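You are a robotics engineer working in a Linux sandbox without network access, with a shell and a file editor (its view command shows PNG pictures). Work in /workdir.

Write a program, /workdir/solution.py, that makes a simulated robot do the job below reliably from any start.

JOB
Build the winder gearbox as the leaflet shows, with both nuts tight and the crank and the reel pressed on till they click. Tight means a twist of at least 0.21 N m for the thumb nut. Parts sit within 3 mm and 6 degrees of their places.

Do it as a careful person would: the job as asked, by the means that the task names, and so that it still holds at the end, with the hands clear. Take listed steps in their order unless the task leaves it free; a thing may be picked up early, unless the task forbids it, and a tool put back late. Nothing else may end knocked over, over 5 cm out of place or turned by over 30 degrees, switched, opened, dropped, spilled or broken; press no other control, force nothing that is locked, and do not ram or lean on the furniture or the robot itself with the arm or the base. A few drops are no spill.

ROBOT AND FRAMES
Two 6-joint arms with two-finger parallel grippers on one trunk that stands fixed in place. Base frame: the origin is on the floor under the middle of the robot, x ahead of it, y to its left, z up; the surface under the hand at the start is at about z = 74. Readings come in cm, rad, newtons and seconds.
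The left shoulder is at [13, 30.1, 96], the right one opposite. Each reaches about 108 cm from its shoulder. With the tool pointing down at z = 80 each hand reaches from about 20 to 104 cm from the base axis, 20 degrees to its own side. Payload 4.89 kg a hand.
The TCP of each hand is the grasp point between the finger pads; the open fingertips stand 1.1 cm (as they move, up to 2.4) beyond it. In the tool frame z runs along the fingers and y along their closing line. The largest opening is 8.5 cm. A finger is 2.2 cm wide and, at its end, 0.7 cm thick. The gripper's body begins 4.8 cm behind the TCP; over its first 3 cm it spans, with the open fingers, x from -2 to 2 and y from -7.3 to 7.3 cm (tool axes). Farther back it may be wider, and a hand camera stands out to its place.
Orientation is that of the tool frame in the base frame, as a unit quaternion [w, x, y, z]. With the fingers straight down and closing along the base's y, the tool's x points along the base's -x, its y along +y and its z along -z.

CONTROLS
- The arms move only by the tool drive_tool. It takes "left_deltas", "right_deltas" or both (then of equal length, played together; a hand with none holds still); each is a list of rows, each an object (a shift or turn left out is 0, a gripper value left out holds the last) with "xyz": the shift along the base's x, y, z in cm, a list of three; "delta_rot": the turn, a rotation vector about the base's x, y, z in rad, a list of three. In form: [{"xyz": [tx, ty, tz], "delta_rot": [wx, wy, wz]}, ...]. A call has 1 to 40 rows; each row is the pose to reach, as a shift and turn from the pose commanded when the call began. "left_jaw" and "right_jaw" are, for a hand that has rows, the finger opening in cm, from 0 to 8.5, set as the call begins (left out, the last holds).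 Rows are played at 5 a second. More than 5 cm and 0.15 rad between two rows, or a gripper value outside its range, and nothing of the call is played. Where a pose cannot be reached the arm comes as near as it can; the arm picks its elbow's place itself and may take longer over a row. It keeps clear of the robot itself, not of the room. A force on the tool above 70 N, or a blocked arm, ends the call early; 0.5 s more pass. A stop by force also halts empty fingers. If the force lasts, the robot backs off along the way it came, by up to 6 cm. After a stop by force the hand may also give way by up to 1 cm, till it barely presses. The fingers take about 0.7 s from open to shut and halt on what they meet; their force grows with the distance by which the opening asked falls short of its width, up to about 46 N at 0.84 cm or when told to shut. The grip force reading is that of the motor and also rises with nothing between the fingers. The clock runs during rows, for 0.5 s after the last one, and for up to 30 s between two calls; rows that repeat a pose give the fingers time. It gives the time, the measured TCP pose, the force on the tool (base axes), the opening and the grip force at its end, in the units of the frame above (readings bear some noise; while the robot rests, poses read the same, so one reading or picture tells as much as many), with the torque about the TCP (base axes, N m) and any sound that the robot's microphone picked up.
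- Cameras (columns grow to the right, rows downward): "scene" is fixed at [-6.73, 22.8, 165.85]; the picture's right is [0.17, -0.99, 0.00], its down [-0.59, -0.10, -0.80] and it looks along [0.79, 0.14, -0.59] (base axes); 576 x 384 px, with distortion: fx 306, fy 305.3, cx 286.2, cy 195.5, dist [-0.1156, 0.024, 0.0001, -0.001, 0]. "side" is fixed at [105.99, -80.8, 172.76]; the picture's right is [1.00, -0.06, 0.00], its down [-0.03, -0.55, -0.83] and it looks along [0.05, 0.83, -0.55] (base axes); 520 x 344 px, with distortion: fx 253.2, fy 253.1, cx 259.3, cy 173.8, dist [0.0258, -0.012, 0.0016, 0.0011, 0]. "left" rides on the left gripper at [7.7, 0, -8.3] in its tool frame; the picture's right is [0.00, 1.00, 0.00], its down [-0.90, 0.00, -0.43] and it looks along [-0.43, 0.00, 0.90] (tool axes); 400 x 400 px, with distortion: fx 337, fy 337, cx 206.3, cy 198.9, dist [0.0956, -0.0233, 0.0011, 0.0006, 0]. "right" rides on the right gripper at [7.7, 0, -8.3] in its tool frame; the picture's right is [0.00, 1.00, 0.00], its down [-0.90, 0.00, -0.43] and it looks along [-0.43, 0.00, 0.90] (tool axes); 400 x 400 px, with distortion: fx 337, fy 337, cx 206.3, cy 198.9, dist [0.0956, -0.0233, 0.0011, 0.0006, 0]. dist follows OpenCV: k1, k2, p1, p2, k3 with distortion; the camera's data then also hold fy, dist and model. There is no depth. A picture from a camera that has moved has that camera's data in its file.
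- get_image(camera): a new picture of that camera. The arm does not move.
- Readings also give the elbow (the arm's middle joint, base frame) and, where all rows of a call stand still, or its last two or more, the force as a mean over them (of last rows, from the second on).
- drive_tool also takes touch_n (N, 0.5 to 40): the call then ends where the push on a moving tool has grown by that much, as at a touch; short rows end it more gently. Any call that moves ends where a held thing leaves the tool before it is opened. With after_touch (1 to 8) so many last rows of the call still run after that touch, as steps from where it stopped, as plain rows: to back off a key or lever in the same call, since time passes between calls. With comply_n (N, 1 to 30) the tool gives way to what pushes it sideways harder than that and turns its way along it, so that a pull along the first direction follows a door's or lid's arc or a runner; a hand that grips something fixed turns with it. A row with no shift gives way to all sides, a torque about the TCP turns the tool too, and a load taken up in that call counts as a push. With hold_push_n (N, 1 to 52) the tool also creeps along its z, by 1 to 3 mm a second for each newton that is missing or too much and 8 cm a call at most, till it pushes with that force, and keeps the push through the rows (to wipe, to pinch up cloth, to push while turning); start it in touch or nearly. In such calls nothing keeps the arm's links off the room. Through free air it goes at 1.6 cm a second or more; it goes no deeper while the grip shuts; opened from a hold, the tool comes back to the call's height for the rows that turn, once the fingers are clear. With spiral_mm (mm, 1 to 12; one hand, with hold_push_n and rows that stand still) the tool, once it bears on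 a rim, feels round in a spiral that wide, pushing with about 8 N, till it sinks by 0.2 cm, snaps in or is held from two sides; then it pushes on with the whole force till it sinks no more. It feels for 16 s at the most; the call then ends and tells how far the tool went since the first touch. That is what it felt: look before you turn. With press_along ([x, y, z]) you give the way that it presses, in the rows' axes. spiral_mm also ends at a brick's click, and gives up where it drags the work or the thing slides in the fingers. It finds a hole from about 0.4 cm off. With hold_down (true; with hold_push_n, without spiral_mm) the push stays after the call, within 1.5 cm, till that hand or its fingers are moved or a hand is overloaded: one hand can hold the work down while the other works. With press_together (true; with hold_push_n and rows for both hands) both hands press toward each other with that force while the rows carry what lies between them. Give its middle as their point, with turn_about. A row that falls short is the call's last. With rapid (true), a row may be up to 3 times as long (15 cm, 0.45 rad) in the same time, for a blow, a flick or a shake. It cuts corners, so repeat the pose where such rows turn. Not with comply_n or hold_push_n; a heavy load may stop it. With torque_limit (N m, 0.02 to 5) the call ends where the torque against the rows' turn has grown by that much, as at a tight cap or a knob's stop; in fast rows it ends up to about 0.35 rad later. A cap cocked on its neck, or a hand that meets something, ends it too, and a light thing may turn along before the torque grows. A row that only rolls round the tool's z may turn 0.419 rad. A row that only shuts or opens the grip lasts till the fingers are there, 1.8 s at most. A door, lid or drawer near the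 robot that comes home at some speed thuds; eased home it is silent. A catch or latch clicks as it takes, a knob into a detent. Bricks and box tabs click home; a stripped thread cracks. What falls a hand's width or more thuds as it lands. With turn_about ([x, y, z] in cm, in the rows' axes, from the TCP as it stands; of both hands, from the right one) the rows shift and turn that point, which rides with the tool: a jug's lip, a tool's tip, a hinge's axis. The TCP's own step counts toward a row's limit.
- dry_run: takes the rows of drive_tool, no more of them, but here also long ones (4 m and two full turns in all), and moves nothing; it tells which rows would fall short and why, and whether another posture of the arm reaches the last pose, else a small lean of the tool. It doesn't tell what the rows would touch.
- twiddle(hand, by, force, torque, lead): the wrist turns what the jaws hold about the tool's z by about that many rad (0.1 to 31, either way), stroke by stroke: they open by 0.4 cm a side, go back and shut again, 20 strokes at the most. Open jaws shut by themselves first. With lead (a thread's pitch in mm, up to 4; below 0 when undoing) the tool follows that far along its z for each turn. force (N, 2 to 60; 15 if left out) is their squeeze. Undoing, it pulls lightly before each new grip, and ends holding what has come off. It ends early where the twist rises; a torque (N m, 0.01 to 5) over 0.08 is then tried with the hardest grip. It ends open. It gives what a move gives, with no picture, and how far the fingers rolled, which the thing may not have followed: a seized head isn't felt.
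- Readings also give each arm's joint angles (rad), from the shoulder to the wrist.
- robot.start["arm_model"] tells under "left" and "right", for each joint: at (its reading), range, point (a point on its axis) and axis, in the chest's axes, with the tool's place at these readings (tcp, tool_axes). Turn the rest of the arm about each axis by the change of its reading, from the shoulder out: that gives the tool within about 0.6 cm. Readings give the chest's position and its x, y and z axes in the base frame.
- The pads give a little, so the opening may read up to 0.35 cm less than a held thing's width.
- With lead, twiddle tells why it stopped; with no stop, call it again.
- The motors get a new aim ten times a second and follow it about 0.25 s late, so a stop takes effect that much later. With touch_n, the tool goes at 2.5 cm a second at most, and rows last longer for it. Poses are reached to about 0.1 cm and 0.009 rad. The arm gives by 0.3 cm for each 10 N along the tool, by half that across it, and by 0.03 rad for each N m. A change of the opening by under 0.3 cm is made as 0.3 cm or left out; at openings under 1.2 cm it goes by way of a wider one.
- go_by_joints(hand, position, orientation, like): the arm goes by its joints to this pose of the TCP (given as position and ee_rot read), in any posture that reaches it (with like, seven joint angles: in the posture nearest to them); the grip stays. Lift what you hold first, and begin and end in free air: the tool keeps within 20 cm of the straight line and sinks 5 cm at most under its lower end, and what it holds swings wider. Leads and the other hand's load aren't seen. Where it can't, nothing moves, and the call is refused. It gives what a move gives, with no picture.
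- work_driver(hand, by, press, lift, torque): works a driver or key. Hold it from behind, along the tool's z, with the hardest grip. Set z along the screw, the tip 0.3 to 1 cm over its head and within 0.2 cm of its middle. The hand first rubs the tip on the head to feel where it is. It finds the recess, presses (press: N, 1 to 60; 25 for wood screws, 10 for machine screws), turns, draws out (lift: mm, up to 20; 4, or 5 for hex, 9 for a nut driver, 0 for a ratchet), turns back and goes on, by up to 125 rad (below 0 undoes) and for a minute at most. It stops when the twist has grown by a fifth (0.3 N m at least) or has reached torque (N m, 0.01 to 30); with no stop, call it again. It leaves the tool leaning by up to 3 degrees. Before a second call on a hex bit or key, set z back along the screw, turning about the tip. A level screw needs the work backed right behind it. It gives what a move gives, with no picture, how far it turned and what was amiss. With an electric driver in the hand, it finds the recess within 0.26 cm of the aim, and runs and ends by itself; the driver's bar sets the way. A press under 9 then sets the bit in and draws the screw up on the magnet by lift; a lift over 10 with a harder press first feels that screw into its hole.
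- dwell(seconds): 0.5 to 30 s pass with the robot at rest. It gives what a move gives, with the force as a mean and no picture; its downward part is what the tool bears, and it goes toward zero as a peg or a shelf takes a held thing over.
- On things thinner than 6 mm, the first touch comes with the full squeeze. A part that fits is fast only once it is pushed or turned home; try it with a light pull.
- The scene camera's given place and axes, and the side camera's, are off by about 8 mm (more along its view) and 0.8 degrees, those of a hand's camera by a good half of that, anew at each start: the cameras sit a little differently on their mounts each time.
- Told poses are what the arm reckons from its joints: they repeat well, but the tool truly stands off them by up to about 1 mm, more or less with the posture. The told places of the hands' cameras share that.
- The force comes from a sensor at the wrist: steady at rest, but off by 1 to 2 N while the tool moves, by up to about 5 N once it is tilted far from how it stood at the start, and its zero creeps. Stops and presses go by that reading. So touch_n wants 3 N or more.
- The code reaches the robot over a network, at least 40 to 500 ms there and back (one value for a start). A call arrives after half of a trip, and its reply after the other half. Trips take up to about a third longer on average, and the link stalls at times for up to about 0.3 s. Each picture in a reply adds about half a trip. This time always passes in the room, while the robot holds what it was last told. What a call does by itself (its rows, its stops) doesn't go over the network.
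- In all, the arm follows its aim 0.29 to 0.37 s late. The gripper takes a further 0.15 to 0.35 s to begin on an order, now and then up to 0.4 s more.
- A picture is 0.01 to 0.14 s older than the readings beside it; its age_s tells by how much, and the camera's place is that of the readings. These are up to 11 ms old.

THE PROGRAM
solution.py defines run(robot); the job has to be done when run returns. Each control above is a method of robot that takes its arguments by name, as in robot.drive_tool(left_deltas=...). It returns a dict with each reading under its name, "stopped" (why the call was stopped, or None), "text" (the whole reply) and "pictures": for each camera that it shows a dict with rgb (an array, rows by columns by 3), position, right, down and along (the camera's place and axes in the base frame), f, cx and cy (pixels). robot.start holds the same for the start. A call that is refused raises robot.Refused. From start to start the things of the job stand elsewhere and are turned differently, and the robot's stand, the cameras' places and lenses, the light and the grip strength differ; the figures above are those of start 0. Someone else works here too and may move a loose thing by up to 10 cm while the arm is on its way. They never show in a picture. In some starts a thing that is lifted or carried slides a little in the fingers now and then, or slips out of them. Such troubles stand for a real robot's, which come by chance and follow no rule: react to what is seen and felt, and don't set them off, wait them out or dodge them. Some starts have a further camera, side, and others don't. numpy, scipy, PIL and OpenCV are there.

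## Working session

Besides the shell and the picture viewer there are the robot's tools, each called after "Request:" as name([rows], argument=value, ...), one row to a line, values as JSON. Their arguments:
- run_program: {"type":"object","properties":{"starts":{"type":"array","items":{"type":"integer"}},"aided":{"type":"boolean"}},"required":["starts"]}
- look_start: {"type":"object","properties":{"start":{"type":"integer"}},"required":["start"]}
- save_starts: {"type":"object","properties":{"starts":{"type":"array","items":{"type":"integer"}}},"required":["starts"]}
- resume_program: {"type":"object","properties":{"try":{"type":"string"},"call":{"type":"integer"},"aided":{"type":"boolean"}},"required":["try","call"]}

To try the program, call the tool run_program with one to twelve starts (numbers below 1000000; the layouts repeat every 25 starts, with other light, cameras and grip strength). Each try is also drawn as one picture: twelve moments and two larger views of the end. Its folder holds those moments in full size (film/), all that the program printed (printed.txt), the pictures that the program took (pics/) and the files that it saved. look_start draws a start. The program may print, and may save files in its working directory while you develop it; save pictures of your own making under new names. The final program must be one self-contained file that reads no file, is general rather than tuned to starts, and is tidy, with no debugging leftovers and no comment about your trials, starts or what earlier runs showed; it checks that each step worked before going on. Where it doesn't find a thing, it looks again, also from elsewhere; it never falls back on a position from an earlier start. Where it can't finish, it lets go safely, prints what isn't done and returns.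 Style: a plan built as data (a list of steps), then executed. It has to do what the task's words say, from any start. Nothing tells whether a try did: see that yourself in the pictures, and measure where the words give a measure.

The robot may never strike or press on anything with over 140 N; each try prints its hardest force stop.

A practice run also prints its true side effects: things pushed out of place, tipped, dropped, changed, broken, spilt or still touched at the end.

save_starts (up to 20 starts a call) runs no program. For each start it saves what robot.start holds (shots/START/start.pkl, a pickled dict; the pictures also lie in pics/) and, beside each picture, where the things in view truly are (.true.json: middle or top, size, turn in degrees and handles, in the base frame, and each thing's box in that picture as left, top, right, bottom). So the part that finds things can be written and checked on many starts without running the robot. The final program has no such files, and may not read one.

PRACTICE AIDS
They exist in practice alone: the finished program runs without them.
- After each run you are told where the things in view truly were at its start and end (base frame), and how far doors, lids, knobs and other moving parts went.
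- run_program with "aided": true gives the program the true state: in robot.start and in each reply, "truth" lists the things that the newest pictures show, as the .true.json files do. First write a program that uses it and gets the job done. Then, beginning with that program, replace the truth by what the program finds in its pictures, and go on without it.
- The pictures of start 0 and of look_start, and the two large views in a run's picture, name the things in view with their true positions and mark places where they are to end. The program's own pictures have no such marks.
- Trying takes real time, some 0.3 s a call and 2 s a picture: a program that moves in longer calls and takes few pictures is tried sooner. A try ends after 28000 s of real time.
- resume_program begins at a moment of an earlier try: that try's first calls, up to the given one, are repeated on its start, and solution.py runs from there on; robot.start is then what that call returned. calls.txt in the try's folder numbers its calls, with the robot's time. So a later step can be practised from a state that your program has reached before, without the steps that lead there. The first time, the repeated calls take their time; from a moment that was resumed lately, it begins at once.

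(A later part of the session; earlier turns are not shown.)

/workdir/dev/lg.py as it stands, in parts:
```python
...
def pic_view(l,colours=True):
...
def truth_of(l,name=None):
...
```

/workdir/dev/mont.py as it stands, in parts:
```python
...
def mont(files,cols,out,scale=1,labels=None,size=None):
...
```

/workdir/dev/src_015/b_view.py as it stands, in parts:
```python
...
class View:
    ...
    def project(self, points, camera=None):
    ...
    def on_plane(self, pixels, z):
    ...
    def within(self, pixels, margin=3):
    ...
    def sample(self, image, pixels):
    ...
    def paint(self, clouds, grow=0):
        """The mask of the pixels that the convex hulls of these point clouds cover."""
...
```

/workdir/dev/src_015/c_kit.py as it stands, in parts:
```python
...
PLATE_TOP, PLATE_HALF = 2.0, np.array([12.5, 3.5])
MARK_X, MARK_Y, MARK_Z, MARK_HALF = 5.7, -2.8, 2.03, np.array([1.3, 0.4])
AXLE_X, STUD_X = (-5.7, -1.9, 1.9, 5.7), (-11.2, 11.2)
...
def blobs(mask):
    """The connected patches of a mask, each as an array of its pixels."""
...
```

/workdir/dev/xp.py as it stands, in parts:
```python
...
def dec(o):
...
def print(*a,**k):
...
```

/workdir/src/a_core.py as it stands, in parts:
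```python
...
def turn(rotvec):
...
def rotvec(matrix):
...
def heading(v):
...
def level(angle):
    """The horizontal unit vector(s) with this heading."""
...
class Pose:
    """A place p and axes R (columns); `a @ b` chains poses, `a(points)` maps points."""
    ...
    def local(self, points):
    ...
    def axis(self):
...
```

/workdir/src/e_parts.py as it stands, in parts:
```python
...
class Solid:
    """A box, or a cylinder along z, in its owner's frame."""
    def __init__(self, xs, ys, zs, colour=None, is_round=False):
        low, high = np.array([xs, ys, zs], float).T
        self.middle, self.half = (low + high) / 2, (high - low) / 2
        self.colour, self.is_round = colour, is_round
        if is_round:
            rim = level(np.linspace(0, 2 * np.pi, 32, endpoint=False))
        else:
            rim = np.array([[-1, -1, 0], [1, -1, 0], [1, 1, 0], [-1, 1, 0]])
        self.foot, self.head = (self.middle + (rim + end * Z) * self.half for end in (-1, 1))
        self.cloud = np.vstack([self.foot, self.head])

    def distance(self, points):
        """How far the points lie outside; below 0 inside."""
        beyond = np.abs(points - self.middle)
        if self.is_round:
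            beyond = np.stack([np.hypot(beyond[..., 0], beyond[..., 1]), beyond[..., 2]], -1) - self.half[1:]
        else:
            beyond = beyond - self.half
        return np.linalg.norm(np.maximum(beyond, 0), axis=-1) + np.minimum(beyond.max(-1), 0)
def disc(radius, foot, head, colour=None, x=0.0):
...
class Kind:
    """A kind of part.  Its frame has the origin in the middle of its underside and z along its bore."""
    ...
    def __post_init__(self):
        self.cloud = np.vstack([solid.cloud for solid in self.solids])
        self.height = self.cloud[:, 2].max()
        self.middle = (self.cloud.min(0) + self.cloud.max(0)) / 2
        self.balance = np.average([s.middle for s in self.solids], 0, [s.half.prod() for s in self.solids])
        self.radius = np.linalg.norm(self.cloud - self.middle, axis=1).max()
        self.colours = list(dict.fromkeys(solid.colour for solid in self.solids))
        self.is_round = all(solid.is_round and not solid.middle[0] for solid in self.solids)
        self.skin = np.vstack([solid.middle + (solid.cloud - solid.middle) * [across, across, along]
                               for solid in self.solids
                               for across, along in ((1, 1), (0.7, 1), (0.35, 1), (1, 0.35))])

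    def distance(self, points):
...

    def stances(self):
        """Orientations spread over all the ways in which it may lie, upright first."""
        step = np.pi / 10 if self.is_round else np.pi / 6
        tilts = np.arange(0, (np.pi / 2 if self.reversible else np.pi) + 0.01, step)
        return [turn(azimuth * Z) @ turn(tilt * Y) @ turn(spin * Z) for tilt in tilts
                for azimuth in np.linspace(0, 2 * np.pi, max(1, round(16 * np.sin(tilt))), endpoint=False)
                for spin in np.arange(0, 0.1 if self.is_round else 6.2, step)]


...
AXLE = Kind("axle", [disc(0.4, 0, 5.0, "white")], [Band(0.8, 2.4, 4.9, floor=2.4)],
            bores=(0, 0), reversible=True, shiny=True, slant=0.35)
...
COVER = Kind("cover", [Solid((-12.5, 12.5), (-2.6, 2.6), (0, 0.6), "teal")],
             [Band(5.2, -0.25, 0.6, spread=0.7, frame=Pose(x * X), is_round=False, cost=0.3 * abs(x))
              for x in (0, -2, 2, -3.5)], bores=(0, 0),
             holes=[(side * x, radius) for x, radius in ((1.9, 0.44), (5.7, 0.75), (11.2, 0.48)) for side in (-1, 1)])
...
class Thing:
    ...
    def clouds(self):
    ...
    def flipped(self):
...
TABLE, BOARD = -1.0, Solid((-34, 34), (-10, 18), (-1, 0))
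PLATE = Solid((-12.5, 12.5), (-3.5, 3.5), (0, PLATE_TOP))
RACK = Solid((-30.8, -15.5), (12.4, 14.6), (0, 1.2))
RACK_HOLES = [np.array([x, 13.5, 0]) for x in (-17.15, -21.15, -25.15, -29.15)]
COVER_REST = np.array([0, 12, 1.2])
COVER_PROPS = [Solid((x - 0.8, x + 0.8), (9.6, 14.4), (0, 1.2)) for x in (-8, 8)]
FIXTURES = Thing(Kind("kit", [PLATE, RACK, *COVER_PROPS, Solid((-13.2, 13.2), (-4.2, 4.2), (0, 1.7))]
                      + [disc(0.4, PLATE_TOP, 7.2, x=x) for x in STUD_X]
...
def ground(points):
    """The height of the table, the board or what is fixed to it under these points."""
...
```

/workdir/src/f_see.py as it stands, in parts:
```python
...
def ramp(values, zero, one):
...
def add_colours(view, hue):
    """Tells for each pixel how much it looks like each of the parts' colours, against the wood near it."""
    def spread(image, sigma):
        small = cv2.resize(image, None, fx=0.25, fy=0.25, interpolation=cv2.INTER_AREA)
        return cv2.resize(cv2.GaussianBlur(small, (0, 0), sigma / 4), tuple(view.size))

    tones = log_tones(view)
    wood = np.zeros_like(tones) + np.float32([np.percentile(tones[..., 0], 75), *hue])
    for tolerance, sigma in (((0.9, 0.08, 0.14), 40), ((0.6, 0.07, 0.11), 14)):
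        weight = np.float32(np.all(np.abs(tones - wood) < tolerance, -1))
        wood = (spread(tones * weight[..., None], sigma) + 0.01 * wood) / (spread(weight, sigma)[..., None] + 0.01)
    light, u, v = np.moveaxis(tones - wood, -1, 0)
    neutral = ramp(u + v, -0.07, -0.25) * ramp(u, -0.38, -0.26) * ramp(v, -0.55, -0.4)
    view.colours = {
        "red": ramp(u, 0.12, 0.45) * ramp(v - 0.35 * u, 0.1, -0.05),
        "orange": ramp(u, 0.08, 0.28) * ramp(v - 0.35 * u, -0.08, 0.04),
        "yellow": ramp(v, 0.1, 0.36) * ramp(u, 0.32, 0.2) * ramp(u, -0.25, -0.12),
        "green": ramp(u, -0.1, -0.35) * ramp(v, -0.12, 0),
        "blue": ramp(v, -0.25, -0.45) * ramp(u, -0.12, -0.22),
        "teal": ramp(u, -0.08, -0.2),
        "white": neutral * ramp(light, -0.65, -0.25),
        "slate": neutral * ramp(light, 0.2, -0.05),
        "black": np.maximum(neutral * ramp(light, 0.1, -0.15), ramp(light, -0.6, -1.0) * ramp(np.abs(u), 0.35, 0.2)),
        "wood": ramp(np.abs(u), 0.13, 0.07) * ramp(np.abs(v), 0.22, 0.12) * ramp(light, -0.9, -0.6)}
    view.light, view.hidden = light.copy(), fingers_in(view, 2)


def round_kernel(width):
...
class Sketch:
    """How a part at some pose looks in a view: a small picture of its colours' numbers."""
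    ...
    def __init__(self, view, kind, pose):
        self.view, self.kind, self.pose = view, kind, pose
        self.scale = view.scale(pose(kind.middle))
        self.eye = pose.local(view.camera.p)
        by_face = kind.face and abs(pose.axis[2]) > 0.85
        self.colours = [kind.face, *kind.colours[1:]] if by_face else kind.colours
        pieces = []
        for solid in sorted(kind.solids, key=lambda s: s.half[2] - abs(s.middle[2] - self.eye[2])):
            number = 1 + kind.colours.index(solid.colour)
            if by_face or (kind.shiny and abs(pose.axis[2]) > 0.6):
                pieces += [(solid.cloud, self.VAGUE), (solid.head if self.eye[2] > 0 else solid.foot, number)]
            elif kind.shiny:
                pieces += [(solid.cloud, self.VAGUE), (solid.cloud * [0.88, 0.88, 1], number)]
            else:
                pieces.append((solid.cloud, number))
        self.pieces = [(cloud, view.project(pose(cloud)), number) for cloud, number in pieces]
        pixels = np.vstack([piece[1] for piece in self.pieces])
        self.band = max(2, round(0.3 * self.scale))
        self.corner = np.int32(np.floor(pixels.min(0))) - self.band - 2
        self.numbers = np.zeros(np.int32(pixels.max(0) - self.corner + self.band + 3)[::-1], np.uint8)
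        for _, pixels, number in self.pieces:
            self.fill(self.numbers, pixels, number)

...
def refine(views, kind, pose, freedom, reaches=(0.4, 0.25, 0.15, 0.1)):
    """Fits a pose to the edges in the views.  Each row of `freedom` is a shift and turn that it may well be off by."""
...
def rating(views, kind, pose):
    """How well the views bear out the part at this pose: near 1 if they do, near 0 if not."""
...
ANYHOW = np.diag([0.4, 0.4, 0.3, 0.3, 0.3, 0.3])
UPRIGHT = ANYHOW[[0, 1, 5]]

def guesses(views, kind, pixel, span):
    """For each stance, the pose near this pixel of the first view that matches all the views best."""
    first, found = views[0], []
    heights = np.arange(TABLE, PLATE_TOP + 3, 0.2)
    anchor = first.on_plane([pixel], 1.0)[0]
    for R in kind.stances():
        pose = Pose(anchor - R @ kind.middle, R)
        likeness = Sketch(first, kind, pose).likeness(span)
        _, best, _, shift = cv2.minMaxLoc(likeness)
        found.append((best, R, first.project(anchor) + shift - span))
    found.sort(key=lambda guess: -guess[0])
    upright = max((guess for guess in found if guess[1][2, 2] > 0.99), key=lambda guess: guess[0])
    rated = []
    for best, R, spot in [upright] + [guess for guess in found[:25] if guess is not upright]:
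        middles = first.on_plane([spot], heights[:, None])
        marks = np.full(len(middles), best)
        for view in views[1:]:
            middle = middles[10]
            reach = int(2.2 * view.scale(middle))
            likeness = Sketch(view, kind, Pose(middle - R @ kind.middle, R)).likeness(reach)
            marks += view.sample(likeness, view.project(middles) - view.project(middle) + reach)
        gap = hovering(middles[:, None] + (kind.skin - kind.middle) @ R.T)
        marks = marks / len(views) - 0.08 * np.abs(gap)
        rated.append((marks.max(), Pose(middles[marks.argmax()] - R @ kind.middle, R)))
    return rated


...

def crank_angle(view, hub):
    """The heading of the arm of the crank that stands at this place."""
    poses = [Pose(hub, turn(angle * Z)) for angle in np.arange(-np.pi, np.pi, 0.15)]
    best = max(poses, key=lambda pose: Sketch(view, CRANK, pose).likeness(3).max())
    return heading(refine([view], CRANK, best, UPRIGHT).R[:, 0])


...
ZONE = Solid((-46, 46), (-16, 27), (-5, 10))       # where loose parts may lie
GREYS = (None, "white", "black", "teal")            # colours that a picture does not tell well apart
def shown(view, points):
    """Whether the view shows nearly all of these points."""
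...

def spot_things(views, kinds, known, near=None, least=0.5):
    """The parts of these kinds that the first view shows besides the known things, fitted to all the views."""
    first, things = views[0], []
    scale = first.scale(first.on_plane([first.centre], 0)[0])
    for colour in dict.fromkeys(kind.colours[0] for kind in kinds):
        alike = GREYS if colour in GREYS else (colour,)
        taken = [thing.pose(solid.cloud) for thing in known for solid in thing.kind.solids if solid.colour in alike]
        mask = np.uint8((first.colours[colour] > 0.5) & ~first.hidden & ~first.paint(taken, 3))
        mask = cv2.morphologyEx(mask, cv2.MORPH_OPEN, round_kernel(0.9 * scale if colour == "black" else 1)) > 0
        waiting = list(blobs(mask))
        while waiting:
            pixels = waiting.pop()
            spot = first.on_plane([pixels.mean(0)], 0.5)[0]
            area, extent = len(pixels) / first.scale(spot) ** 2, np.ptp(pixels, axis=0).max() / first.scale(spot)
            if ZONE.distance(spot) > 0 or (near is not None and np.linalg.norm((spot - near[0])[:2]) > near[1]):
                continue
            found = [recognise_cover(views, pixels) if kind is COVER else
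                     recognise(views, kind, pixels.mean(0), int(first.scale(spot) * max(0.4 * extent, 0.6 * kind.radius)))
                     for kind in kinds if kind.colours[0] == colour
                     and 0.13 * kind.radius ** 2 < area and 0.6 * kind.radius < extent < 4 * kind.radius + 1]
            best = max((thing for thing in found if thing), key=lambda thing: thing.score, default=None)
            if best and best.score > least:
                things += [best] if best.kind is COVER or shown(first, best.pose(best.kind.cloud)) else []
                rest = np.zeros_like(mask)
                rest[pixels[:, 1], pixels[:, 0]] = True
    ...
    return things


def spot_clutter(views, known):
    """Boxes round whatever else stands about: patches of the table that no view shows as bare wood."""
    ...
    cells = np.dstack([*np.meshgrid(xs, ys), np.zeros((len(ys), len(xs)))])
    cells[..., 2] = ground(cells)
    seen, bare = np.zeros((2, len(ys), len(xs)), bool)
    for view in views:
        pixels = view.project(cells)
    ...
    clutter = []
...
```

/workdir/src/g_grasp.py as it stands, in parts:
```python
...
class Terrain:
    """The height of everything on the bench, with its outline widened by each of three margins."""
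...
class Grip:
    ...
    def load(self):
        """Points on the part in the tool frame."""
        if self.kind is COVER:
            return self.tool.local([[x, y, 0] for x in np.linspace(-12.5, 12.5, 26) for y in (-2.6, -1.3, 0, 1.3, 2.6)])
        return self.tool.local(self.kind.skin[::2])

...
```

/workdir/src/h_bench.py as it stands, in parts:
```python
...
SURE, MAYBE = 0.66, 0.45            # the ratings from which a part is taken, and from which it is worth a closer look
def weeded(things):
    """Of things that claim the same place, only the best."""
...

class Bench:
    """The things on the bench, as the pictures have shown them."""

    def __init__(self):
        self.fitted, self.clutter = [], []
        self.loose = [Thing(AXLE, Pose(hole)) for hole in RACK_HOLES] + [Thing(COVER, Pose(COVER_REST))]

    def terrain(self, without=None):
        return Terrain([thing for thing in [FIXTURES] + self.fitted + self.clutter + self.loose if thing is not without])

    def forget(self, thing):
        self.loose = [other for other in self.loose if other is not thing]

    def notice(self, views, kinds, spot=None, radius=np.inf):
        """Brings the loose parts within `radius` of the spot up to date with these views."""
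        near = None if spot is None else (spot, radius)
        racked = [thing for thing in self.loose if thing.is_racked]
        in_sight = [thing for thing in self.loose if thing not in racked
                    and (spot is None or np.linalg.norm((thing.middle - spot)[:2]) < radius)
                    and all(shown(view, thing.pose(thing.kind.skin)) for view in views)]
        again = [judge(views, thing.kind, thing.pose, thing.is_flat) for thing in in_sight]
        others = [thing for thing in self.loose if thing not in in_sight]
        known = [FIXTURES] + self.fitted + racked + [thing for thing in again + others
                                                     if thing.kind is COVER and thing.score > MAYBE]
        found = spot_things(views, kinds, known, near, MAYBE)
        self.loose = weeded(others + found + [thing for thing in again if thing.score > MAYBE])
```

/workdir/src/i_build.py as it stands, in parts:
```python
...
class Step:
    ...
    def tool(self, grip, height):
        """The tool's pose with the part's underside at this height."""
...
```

View /workdir/dev/a.png

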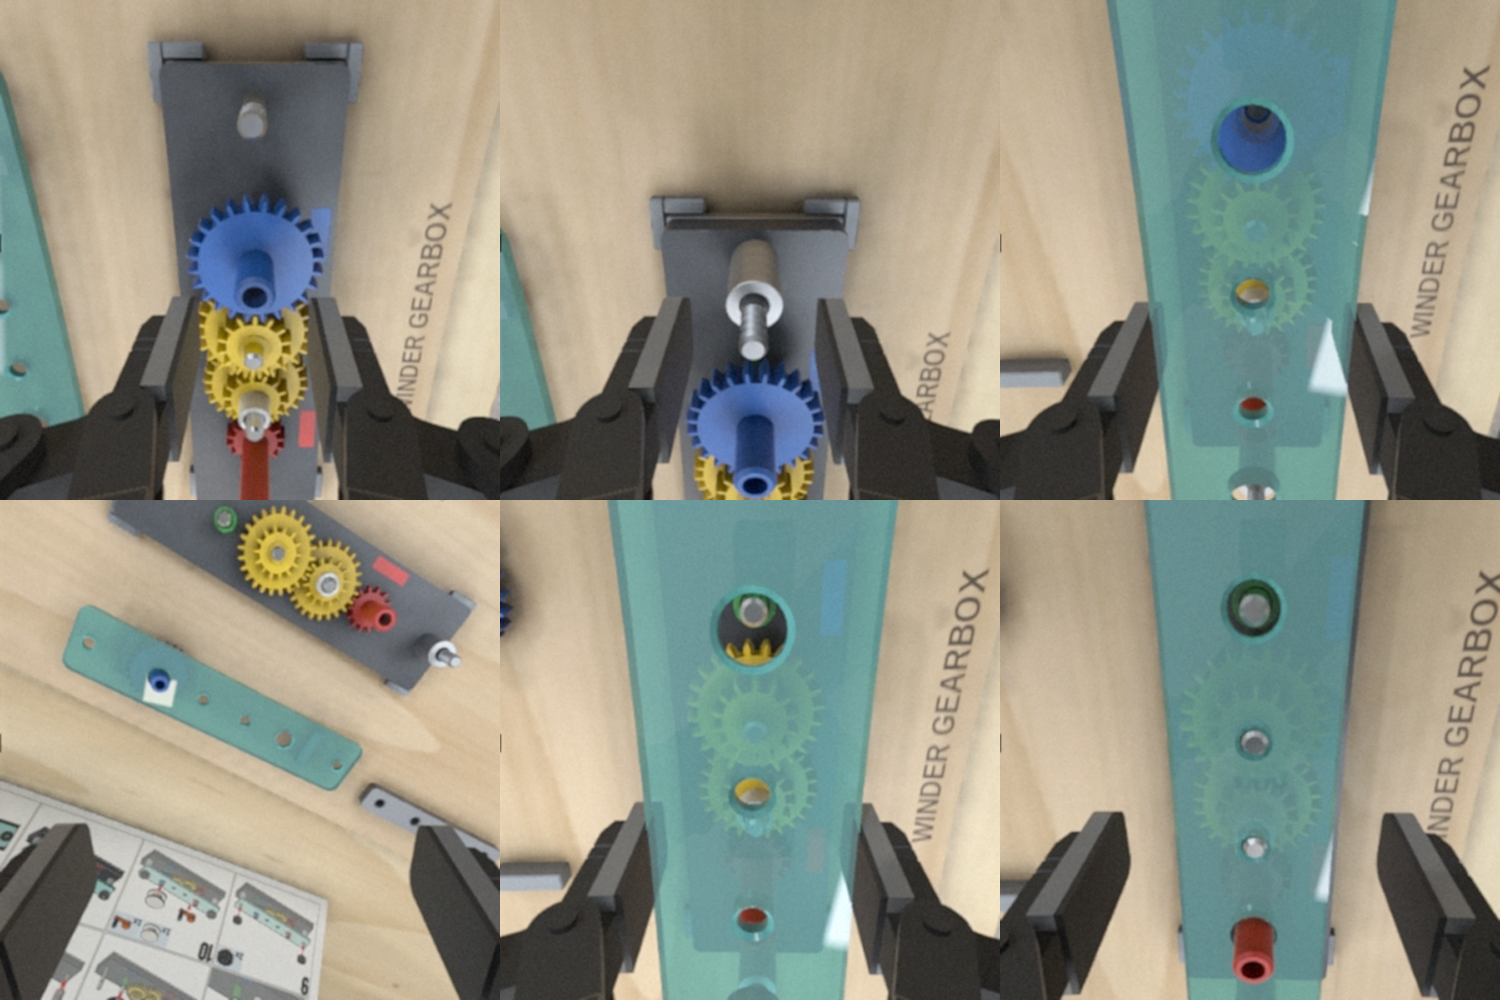

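```bash
cd /workdir && cp -r src dev/src_018
cat > /tmp/t.py <<'E'
exec(open('/workdir/dev/lg.py').read())
import glob
for d in sorted(glob.glob('/workdir/runs/018_*')):
    run=d.split('/')[-1]; L=load(run); P=[];Rk=[];Rl=[];Sp=[]
    for l in L:
        if not l['b'] or l['b']['hue'] is None: continue
        if l['step']<4 or l['step'] in(5,18):
            v=pic_view(l)
            def at(pts):
                px=v.project(np.array(pts,float)); ok=v.within(px)&(v.sample(np.float32(v.hidden),px)<.1); return list(v.sample(v.light,px)[ok])
            if l['step']<4:
                P+=at([[x,y,2] for x in range(-10,11,2) for y in(-1.5,1.5,2.7)]); Rk+=at([[x,y,1.2] for x in(-16,-19.1,-23.1,-27.1) for y in(12.8,14.2)])
            if l['step']==18 and 'let_go' in l['name']: Rl+=at([[5.7+x,y,8.3] for x in(-1,0,1,2) for y in(-1,0,1)])
            if l['step']==5 and 'let_go' in l['name']: Sp+=at(np.array([1.9,0,3])+.58*level(np.array([0,.6,-.6,1.2,-1.2])))
    print(run,'plate',np.percentile(P,[5,50,95,100]),'rack',np.percentile(Rk,[5,50,95]),'reel',np.percentile(Rl or [9],[5,50]),'spacer',np.percentile(Sp or [9],[5,50]))
E
python3 /tmp/t.py
```

```text
018_start1 plate [-0.66 -0.47 -0.08  0.1 ] rack [-0.14  0.03  0.29] reel [0.31 0.38] spacer [0.1  0.14]
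018_start10 plate [-0.65 -0.4   0.1   0.39] rack [-0.1  -0.    0.28] reel [0.23 0.34] spacer [0.12 0.18]
018_start12 plate [-0.59 -0.41  0.13  0.32] rack [-0.12 -0.    0.3 ] reel [0.24 0.3 ] spacer [-0.17  0.02]
018_start15 plate [-0.71 -0.47 -0.07  0.17] rack [-0.13  0.    0.29] reel [0.33 0.41] spacer [0.07 0.17]
018_start18 plate [-0.69 -0.47 -0.02  0.2 ] rack [-0.16 -0.01  0.24] reel [0.3  0.39] spacer [0.1  0.22]
018_start19 plate [-0.72 -0.48  0.    0.3 ] rack [-0.14  0.    0.29] reel [0.24 0.33] spacer [0.08 0.1 ]
018_start2 plate [-0.68 -0.44 -0.03  0.57] rack [-0.17 -0.02  0.22] reel [0.31 0.42] spacer [-0.1   0.06]
018_start21 plate [-0.68 -0.46  0.1   0.46] rack [-0.12 -0.04  0.32] reel [9. 9.] spacer [-1.17 -1.09]
018_start22 plate [-0.7  -0.4   0.03  0.67] rack [-0.12 -0.04  0.22] reel [9. 9.] spacer [9. 9.]
018_start3 plate [-0.71 -0.48 -0.04  0.47] rack [-0.17 -0.04  0.21] reel [0.32 0.4 ] spacer [-0.06  0.1 ]
018_start5 plate [-0.65 -0.44 -0.05  0.31] rack [-0.12  0.    0.28] reel [0.37 0.41] spacer [0.03 0.06]
018_start8 plate [-0.65 -0.41  0.23  0.43] rack [-0.11  0.02  0.32] reel [0.31 0.43] spacer [0.02 0.13]
```

```bash
cd /workdir && python3 - <<'E'
p='src/e_parts.py'; s=open(p).read()
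s=s.replace('''        step = np.pi / 10 if self.is_round else np.pi / 6
        tilts = np.arange(0, (np.pi / 2 if self.reversible else np.pi) + 0.01, step)
        return [turn(azimuth * Z) @ turn(tilt * Y) @ turn(spin * Z) for tilt in tilts
                for azimuth in np.linspace(0, 2 * np.pi, max(1, round(16 * np.sin(tilt))), endpoint=False)
''','''        step, headings = np.pi / 10 if self.is_round else np.pi / 6, 36 if self.is_slim else 16
        tilts = np.arange(0, (np.pi / 2 if self.reversible else np.pi) + 0.01, step)
        return [turn(azimuth * Z) @ turn(tilt * Y) @ turn(spin * Z) for tilt in tilts if not self.topples(tilt)
                for azimuth in np.linspace(0, 2 * np.pi, max(1, round(headings * np.sin(tilt))), endpoint=False)
''')
s=s.replace('''    def stances(self):''','''    def topples(self, tilt):
        return self.is_slim and 0.01 < tilt < 0.9

    def stances(self):''')
s=s.replace('''        self.skin = np.vstack(''','''        self.is_slim = self.height > 5 * np.ptp(self.cloud[:, 0])
        self.skin = np.vstack(''')
a=s.index('FIXTURES = Thing(')
s=s[:a]+'''CLEATS = [Solid(sorted((10.2 * sx, 13.3 * sx)), sorted((1.0 * sy, 4.3 * sy)), (0, 1.7)) for sx in (-1, 1) for sy in (-1, 1)]
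STUDS = [disc(0.4, PLATE_TOP, 7.2, x=x) for x in STUD_X]
MARKS = [Solid((x - 1.3, x + 1.3), (-3.2, -2.4), (1.9, MARK_Z), colour) for x, colour in ((-MARK_X, "red"), (MARK_X, "blue"))]
FIXTURES = Thing(Kind("kit", [PLATE, RACK, *COVER_PROPS, *CLEATS, *STUDS, *MARKS]), Pose())
SOCKETS = [Solid((x - 0.55, x + 0.55), (y - 0.55, y + 0.55), (z, 3), is_round=True)
           for x, y, z in RACK_HOLES + [(x, 0, 0.8) for x in AXLE_X]]


class Ground:
    """The table, the kit's board and these things on it, as something for a loose part to rest on."""

    def __init__(self, things):
        self.fixed = [(Pose(), solid) for solid in (BOARD, *FIXTURES.kind.solids)]
        self.added = [(thing.pose, solid) for thing in things for solid in thing.kind.solids]

    def gap(self, points, least_width=0.0):
        """How far the points are from it; below 0 inside."""
        low, high = points.reshape(-1, 3).min(0), points.reshape(-1, 3).max(0)
        centre, reach = (low + high) / 2, np.linalg.norm(high - low) / 2 + 1

        def nearest(solids, gaps):
            for pose, solid in solids:
                if 2 * solid.half[0] > least_width and solid.distance(pose.local(centre)) < reach:
                    gaps = np.minimum(gaps, solid.distance(pose.local(points)))
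            return gaps

        gaps = nearest(self.fixed, points[..., 2] - TABLE)
        gaps = np.maximum(gaps, -nearest([(Pose(), socket) for socket in SOCKETS], np.inf))
        return nearest(self.added, gaps)

    def under(self, points):
        """The height of the surface below each of these points."""
        lines = points[:, None] - np.arange(0, points[:, 2].max() - TABLE + 0.1, 0.05)[:, None] * Z
        gaps = self.gap(lines)
        return (lines[..., 2] - gaps)[np.arange(len(points)), np.argmax(gaps < 0.03, 1)]


'''
open(p,'w').write(s)

p='src/f_see.py'; s=open(p).read()
s=s.replace('''    view.colours = {''','''    on_metal = view.paint([PLATE.head, RACK.head], 2)
    weight, metal = np.float32(on_metal) * neutral, np.inf
    for _ in range(2):
        weight = weight * (light < metal + 0.15)
        metal = np.minimum(spread(light * weight, 16) / (spread(weight, 16) + 0.001), -0.05)
    view.colours = {''')
s=s.replace('''"white": neutral * ramp(light, -0.65, -0.25),''','''"white": neutral * np.where(on_metal, ramp(light - metal, 0.15, 0.35), ramp(light, -0.65, -0.25)),''')
s=s.replace('''            if by_face or (kind.shiny and abs(pose.axis[2]) > 0.6):
                pieces += [(solid.cloud, self.VAGUE), (solid.head if self.eye[2] > 0 else solid.foot, number)]
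''','''            if by_face or (kind.shiny and abs(pose.axis[2]) > 0.6):
                pieces += [(solid.cloud, self.VAGUE)] * (not kind.is_slim)
                pieces.append((solid.head if self.eye[2] > 0 else solid.foot, number))
''')
a=s.index('def guesses('); b=s.index('def crank_angle(')
s=s[:a]+'''def guesses(views, kind, pixel, span, ground):
    """For each stance, the pose near this pixel of the first view that matches all the views best."""
    first, found = views[0], []
    ray = first.on_plane([pixel], np.arange(9, TABLE - 0.1, -0.25)[:, None])
    floor = max(ray[np.argmax(ground.gap(ray, 1.9) < 0.2), 2], 0)
    anchor = first.on_plane([pixel], floor + 1)[0]
    for R in kind.stances():
        likeness = Sketch(first, kind, Pose(anchor - R @ kind.middle, R)).likeness(span)
        _, best, _, shift = cv2.minMaxLoc(likeness)
        found.append((best, R, first.project(anchor) + shift - span))
    found.sort(key=lambda guess: -guess[0])
    upright = max((guess for guess in found if guess[1][2, 2] > 0.99), key=lambda guess: guess[0])
    heights, rated = np.arange(max(floor - 4, TABLE), floor + 5, 0.2), []
    for best, R, spot in [upright] + [guess for guess in found[:25] if guess is not upright]:
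        middles = first.on_plane([spot], heights[:, None])
        marks = np.full(len(middles), best)
        for view in views[1:]:
            middle = first.on_plane([spot], anchor[2])[0]
            reach = int(3 * view.scale(middle))
            likeness = Sketch(view, kind, Pose(middle - R @ kind.middle, R)).likeness(reach)
            marks += view.sample(likeness, view.project(middles) - view.project(middle) + reach)
        gap = ground.gap(middles[:, None] + (kind.skin[::3] - kind.middle) @ R.T).min(1)
        marks = marks / len(views) - 0.08 * np.abs(gap)
        rated.append((marks.max(), Pose(middles[marks.argmax()] - R @ kind.middle, R)))
    return rated


def unrest(kind, pose, ground):
    """A penalty for a pose in which the part would hang in the air, stick in the ground or fall over."""
    skin = pose(kind.skin)
    gaps = ground.gap(skin)
    feet = cv2.convexHull(np.float32(skin[gaps < gaps.min() + 0.35, :2]))
    overhang = -cv2.pointPolygonTest(feet, pose(kind.balance)[:2].tolist(), True)
    return float(0.08 * max(abs(gaps.min()) - 0.15, 0) + 0.1 * ramp(overhang, 0.3, 0.8) + kind.topples(pose.tilt))


def judge(views, kind, pose, standing, ground):
    """The part as the views show it near this pose, standing flat on the ground or lying anyhow."""
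    if standing:
        pose = Pose(pose.p, turn(heading(pose.R[:, 0]) * Z))
        under = ground.under(pose(kind.feet) + 1.3 * Z)
        pose.p[2] = np.max(under) if kind is COVER else np.percentile(under, 50, method="higher")
    pose = refine(views, kind, pose, UPRIGHT if standing else ANYHOW)
    if kind.reversible and pose.axis[2] < 0:
        pose = Thing(kind, pose).flipped().pose
    return Thing(kind, pose, rating(views, kind, pose) + 0.05 * standing - unrest(kind, pose, ground))


def recognise(views, kind, pixel, span, ground, least=0.35):
    """The part of this kind that the views show within `span` pixels of this pixel of the first, if any."""
    rated = guesses(views, kind, pixel, span, ground)
    things, tried = [judge(views, kind, rated[0][1], True, ground)] if rated[0][0] > least else [], []
    for mark, pose in sorted(rated, key=lambda guess: -guess[0]):
        apart = [np.linalg.norm(rotvec(other.R.T @ pose.R)) if not kind.is_round else
                 np.linalg.norm(other.axis - pose.axis) for other in tried]
        if mark > least and len(tried) < 5 and min(apart, default=1) > 0.3:
            tried.append(pose)
            things.append(judge(views, kind, pose, False, ground))
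    return max(things, key=lambda thing: thing.score, default=None)


def recognise_cover(views, pixels, ground):
    """The cover, from the patch of its colour in the first view."""
    poses = []
    for height in (0.3, 1.5, 3.0, 4.5, 6.0, 7.5):
        centre, size, angle = cv2.minAreaRect(np.float32(views[0].on_plane(pixels, height)[:, :2]))
        R = turn(np.radians(angle + 90 * (size[1] > size[0])) * Z)
        poses += [Pose([*centre, height - 0.3], R @ turn(roll * X)) for roll in (0, -0.45, 0.45, -0.9, 0.9)]
    poses.sort(key=lambda pose: unrest(COVER, pose, ground)
               - np.mean([Sketch(view, COVER, pose).likeness(6).max() for view in views]))
    things = []
    for pose in poses[:4]:
        pose = refine(views, COVER, pose, 2 * ANYHOW, (1.0, 0.7, 0.5))
        things += [judge(views, COVER, pose, standing, ground) for standing in (True, False)]
    return max(things, key=lambda thing: thing.score)


'''+s[b:]
a=s.index('def spot_things('); b=s.index('def spot_clutter(')
s=s[:a]+'''def spot_things(views, kinds, known, ground, near, least, on_top=False):
    """The parts of these kinds that the first view shows besides the known things, fitted to all the views.

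    With `on_top` they are looked for on the plate, the rack and the cover too.
    """
    first, things = views[0], []
    scale = first.scale(first.on_plane([first.centre], 0)[0])
    for colour in dict.fromkeys(kind.colours[0] for kind in kinds):
        alike = GREYS if colour in GREYS else (colour,)
        taken = [thing.pose(solid.cloud) for thing in known for solid in thing.kind.solids if solid.colour in alike
                 and not (on_top and solid in (PLATE, RACK, *COVER.solids))]
        mask = np.uint8((first.colours[colour] > 0.5) & ~first.hidden)
        if colour == "teal":
            mask = cv2.morphologyEx(mask, cv2.MORPH_CLOSE, round_kernel(scale))
        else:
            mask &= ~first.paint(taken, 3)
        mask = cv2.morphologyEx(mask, cv2.MORPH_OPEN, round_kernel(0.9 * scale if colour == "black" else 0.25 * scale)) > 0
        waiting = list(blobs(mask))
        while waiting:
            pixels = waiting.pop()
            spot = first.on_plane([pixels.mean(0)], 0.5)[0]
            area, extent = len(pixels) / first.scale(spot) ** 2, np.ptp(pixels, axis=0).max() / first.scale(spot)
            if ZONE.distance(spot) > 0 or (near is not None and np.linalg.norm((spot - near[0])[:2]) > near[1]):
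                continue
            found = []
            for kind in kinds:
                size = 0.7 if kind.is_slim else kind.radius
                if kind.colours[0] == colour and 0.13 * size ** 2 < area and 0.6 * size < extent < 4 * kind.radius + 1:
                    span = int(first.scale(spot) * max(0.4 * extent, (0.9 if kind.is_slim else 0.6) * kind.radius))
                    found.append(recognise_cover(views, pixels, ground) if kind is COVER else
                                 recognise(views, kind, pixels.mean(0), span, ground))
            best = max(filter(None, found), key=lambda thing: thing.score, default=None)
            if best and best.score > least:
                things += [best] if best.kind is COVER or shown(first, best.pose(best.kind.cloud)) else []
                rest = np.zeros_like(mask)
                rest[pixels[:, 1], pixels[:, 0]] = True
                waiting += [blob for blob in blobs(rest & ~first.paint(best.clouds(), 3)) if len(blob) < 0.8 * len(pixels)]
    return things


'''+s[b:]
s=s.replace("    cells[..., 2] = ground(cells)\n","    cells[..., 2] = np.where(BOARD.distance(cells) > 0, TABLE, 0)\n")
open(p,'w').write(s)

p='src/e_parts.py'; s=open(p).read()
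s=s.replace('''        self.skin = np.vstack([solid.middle + (solid.cloud - solid.middle) * [across, across, along]
                               for solid in self.solids
                               for across, along in ((1, 1), (0.7, 1), (0.35, 1), (1, 0.35))])
''','''        self.skin = np.vstack([solid.skin for solid in self.solids])
        self.feet = self.skin[self.skin[:, 2] < 0.01]
''')
s=s.replace('''        self.cloud = np.vstack([self.foot, self.head])

''','''        self.cloud = np.vstack([self.foot, self.head])
        if self.half[0] > 10:
            spots = [[x, y, z] for x in np.linspace(-1, 1, 26) for y in np.linspace(-1, 1, 5) for z in (-1, 1)]
            self.skin = self.middle + spots * self.half
        else:
            self.skin = np.vstack([self.middle + (self.cloud - self.middle) * [across, across, along]
                                   for across, along in ((1, 1), (0.7, 1), (0.35, 1), (1, 0.35))])

''',1)
open(p,'w').write(s)
p='src/g_grasp.py'; s=open(p).read()
s=s.replace('''        if self.kind is COVER:
            return self.tool.local([[x, y, 0] for x in np.linspace(-12.5, 12.5, 26) for y in (-2.6, -1.3, 0, 1.3, 2.6)])
''','')
open(p,'w').write(s)
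E
grep -n "def paint" -A8 src/b_view.py; sed -n 1,200p dev/t_ins.py
```

```text
65:    def paint(self, clouds, grow=0):
66-        """The mask of the pixels that the convex hulls of these point clouds cover."""
67-        mask = np.zeros(self.rgb.shape[:2], np.uint8)
68-        for cloud in clouds:
69-            hull = cv2.convexHull(np.int32(self.project(cloud) * 16))
70-            cv2.fillConvexPoly(mask, hull, 1, shift=4)
71-        return cv2.dilate(mask, np.ones((2 * grow + 1,) * 2, np.uint8)) > 0
72-
73-
# usage: t_ins.py kind run-glob : recognition on the logged pairs of close views
exec(open('/workdir/dev/lg.py').read())
name=sys.argv[1]; kind=KINDS[name]
def pairs():
    if 'ds' in sys.argv:
        for st,t,c,V in closes(TRUE[name]):
            for v in V: add_colours(v,hue_of(st))
            yield f'ds{st}',V,c,t['tilt']
    for run in sorted(glob.glob('/workdir/runs/'+sys.argv[2])):
        run=run.split('/')[-1]; L=load(run); seen=[]
        for a,b in zip(L,L[1:]):
            if not('inspect' in a['name'] and 'inspect' in b['name'] and a['b']): continue
            va,vb=pic_view(a,False),pic_view(b,False)
            for _,c,tl,_ in truth_of(b,TRUE[name]):
                if np.linalg.norm(va.project(c)-[106,170])<25 and np.linalg.norm(vb.project(c)-[306,170])<25 and all(np.linalg.norm(c-s)>.5 for s in seen):
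                    seen.append(c); yield run[4:],[pic_view(a),pic_view(b)],c,tl
out=[]
for tag,V,c,tl in pairs():
    f=spot_things(V,[kind],[FIXTURES],(c,3),0.3); t=max(f,key=lambda t:t.score,default=None)
    out.append(f"{tag.replace('start','')} T{tl}:"+(f"{np.degrees(t.pose.tilt):.0f} s{t.score:.2f} e{np.linalg.norm(t.middle-c):.2f}" if t else 'NONE'))
print(' | '.join(out))
```

```bash
cd /workdir && python3 - <<'E'
p='src/f_see.py'; s=open(p).read()
s=s.replace('''        mask = cv2.morphologyEx(mask, cv2.MORPH_OPEN, round_kernel(0.9 * scale if colour == "black" else 0.25 * scale)) > 0
''','''        grain = 0.9 if colour == "black" else 0.25 if kinds == [AXLE] else 0
        mask = cv2.morphologyEx(mask, cv2.MORPH_OPEN, round_kernel(grain * scale)) > 0
''')
open(p,'w').write(s)
p='src/h_bench.py'; s=open(p).read()
a=s.index('class Bench:')
s=s[:a]+'''class Bench:
    """The things on the bench, as the pictures have shown them."""

    def __init__(self):
        self.fitted, self.clutter = [], []
        self.loose = [Thing(AXLE, Pose(hole)) for hole in RACK_HOLES] + [Thing(COVER, Pose(COVER_REST))]
        self.strays = []        # the kinds of which a part has gone astray and may lie anywhere

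    def terrain(self, without=None):
        return Terrain([thing for thing in [FIXTURES] + self.fitted + self.clutter + self.loose if thing is not without])

    def ground(self, kind):
        return Ground(self.fitted + [thing for thing in self.loose if thing.kind is COVER and kind is not COVER])

    def forget(self, thing):
        self.loose = [other for other in self.loose if other is not thing]

    def notice(self, views, kinds, spot=None, radius=np.inf):
        """Brings the loose parts within `radius` of the spot up to date with these views."""
        near = None if spot is None else (spot, radius)
        racked = [thing for thing in self.loose if thing.is_racked]
        in_sight = [thing for thing in self.loose if thing not in racked
                    and (spot is None or np.linalg.norm((thing.middle - spot)[:2]) < radius)
                    and all(shown(view, thing.pose(thing.kind.skin)) for view in views)]
        again = [judge(views, thing.kind, thing.pose, thing.is_flat, self.ground(thing.kind)) for thing in in_sight]
        kept = [thing for thing in self.loose if thing not in in_sight] + [thing for thing in again if thing.score > MAYBE]
        known = [FIXTURES] + self.fitted + racked + [thing for thing in kept if thing.kind is COVER]
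        scattered = [kind for kind in kinds if kind not in (AXLE, COVER, *self.strays)]
        found = spot_things(views, scattered, known, self.ground(None), near, MAYBE)
        for kind in kinds:
            if kind in self.strays:
                found += spot_things(views, [kind], known, self.ground(kind), near, MAYBE + 0.08, on_top=True)
        self.loose = weeded(kept + found)


'''
open(p,'w').write(s)
p='dev/t_ins.py'; s=open(p).read()
s=s.replace("spot_things(V,[kind],[FIXTURES],(c,3),0.3)","spot_things(V,[kind],[FIXTURES],Ground([]),(c,3),0.3)")
open(p,'w').write(s)
E
cat > dev/t_ax2.py <<'E'
exec(open('/workdir/dev/lg.py').read())
G=Ground([])
for st in (2,4,9,11,17):
    L=load(f'019_start{st}'); C=[l for l in L if l['name']=='close']
    for a,b in zip(C[::2],C[1::2]):
        kind=AXLE if 'axle' in a['part']['name'] else COVER
        vs=[pic_view(a),pic_view(b)]; c=dec(a['b']['frame']).local(a['part']['centre']); T=[t[1] for t in truth_of(a,a['part']['name'])]; t0=time.time()
        f=spot_things(vs,[kind],[FIXTURES],G,(c,5),MAYBE,True)
        print(st,kind.name,c,a['part']['tilt'],f"{time.time()-t0:.1f}s",[(f"e{np.linalg.norm(x.middle-c):.2f}/{min(np.linalg.norm(x.middle-t) for t in T+[c]):.1f} T{np.degrees(x.pose.tilt):.0f} s{x.score:.2f}") for x in f])
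E
python3 dev/t_ax2.py
```

```text
2 axle [-19.27   4.37   0.41] 90 0.3s ['e0.29/0.3 T86 s0.64']
2 cover [4.53 9.37 1.21] 6 0.0s []
2 axle [-1.77 -0.03  2.41] 90 0.3s ['e0.14/0.1 T89 s0.59']
2 axle [-14.77  12.87   0.41] 90 0.3s ['e0.14/0.1 T84 s0.67']
2 axle [ 2.43 10.67  0.41] 90 0.0s []
4 axle [-15.13  11.19   0.39] 90 0.6s ['e0.14/0.1 T88 s0.71', 'e3.89/0.3 T85 s0.67']
4 axle [-2.49  0.35  2.39] 90 0.4s ['e0.17/0.2 T84 s0.72']
4 axle [-12.66   5.88   2.49] 0 0.6s ['e0.14/0.1 T0 s0.66']
4 axle [-15.42   7.23   0.39] 90 0.9s ['e3.94/0.2 T90 s0.72', 'e3.67/0.1 T0 s0.59', 'e3.49/0.5 T90 s0.64']
4 cover [0.28 7.63 1.89] 5 0.0s []
9 axle [-23.81   9.63   0.39] 90 0.6s ['e0.06/0.1 T80 s0.57', 'e0.06/0.1 T80 s0.58']
9 cover [ 7.52 10.83  1.59] 4 0.0s []
9 axle [-8.32  5.31  0.39] 90 0.0s []
9 axle [-11.22   4.96   2.49] 0 1.2s ['e0.09/0.1 T0 s0.72', 'e0.09/0.1 T0 s0.72', 'e3.19/1.1 T68 s0.49']
9 axle [ 1.72 -1.05  4.49] 0 0.3s ['e0.03/0.0 T0 s0.70']
11 axle [-18.58  10.96   1.48] 86 0.7s ['e0.12/0.1 T80 s0.61']
11 cover [4.33 6.31 1.98] 6 1.0s []
11 axle [-13.35   8.7    2.48] 0 0.2s ['e0.06/0.1 T0 s0.76']
11 axle [-5.7  -6.99  0.38] 90 0.3s ['e0.13/0.1 T89 s0.65']
11 axle [-0.05 -1.19  2.38] 90 0.3s ['e0.28/0.3 T89 s0.78']
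17 axle [-8.23  6.1   0.41] 90 0.2s []
17 axle [-2.44  1.57  4.51] 0 0.8s ['e0.04/0.0 T0 s0.77', 'e0.04/0.0 T0 s0.77', 'e0.04/0.0 T0 s0.77']
17 axle [-6.39  6.95  0.41] 90 0.2s []
17 axle [-18.34  10.85   2.51] 0 0.6s ['e0.02/0.0 T0 s0.65', 'e2.09/2.1 T88 s0.52']
17 cover [2.52 7.08 1.21] 12 0.9s []
```

```bash
cd /workdir && cat > /tmp/t.py <<'E'
exec(open('/workdir/dev/lg.py').read())
ims=[]
for st in (2,4,9,11,17):
    L=load(f'019_start{st}'); C=[l for l in L if l['name']=='close' and 'cover' in l['part']['name']]
    v=pic_view(C[0]); ims+= [np.uint8(v.rgb[:,:,::-1]),np.uint8(255*v.colours['teal'])[...,None].repeat(3,-1)]
mont(ims[::2]+ims[1::2],5,'/workdir/dev/a.png',0.75)
E
python3 /tmp/t.py
```

```text
(no output)
```

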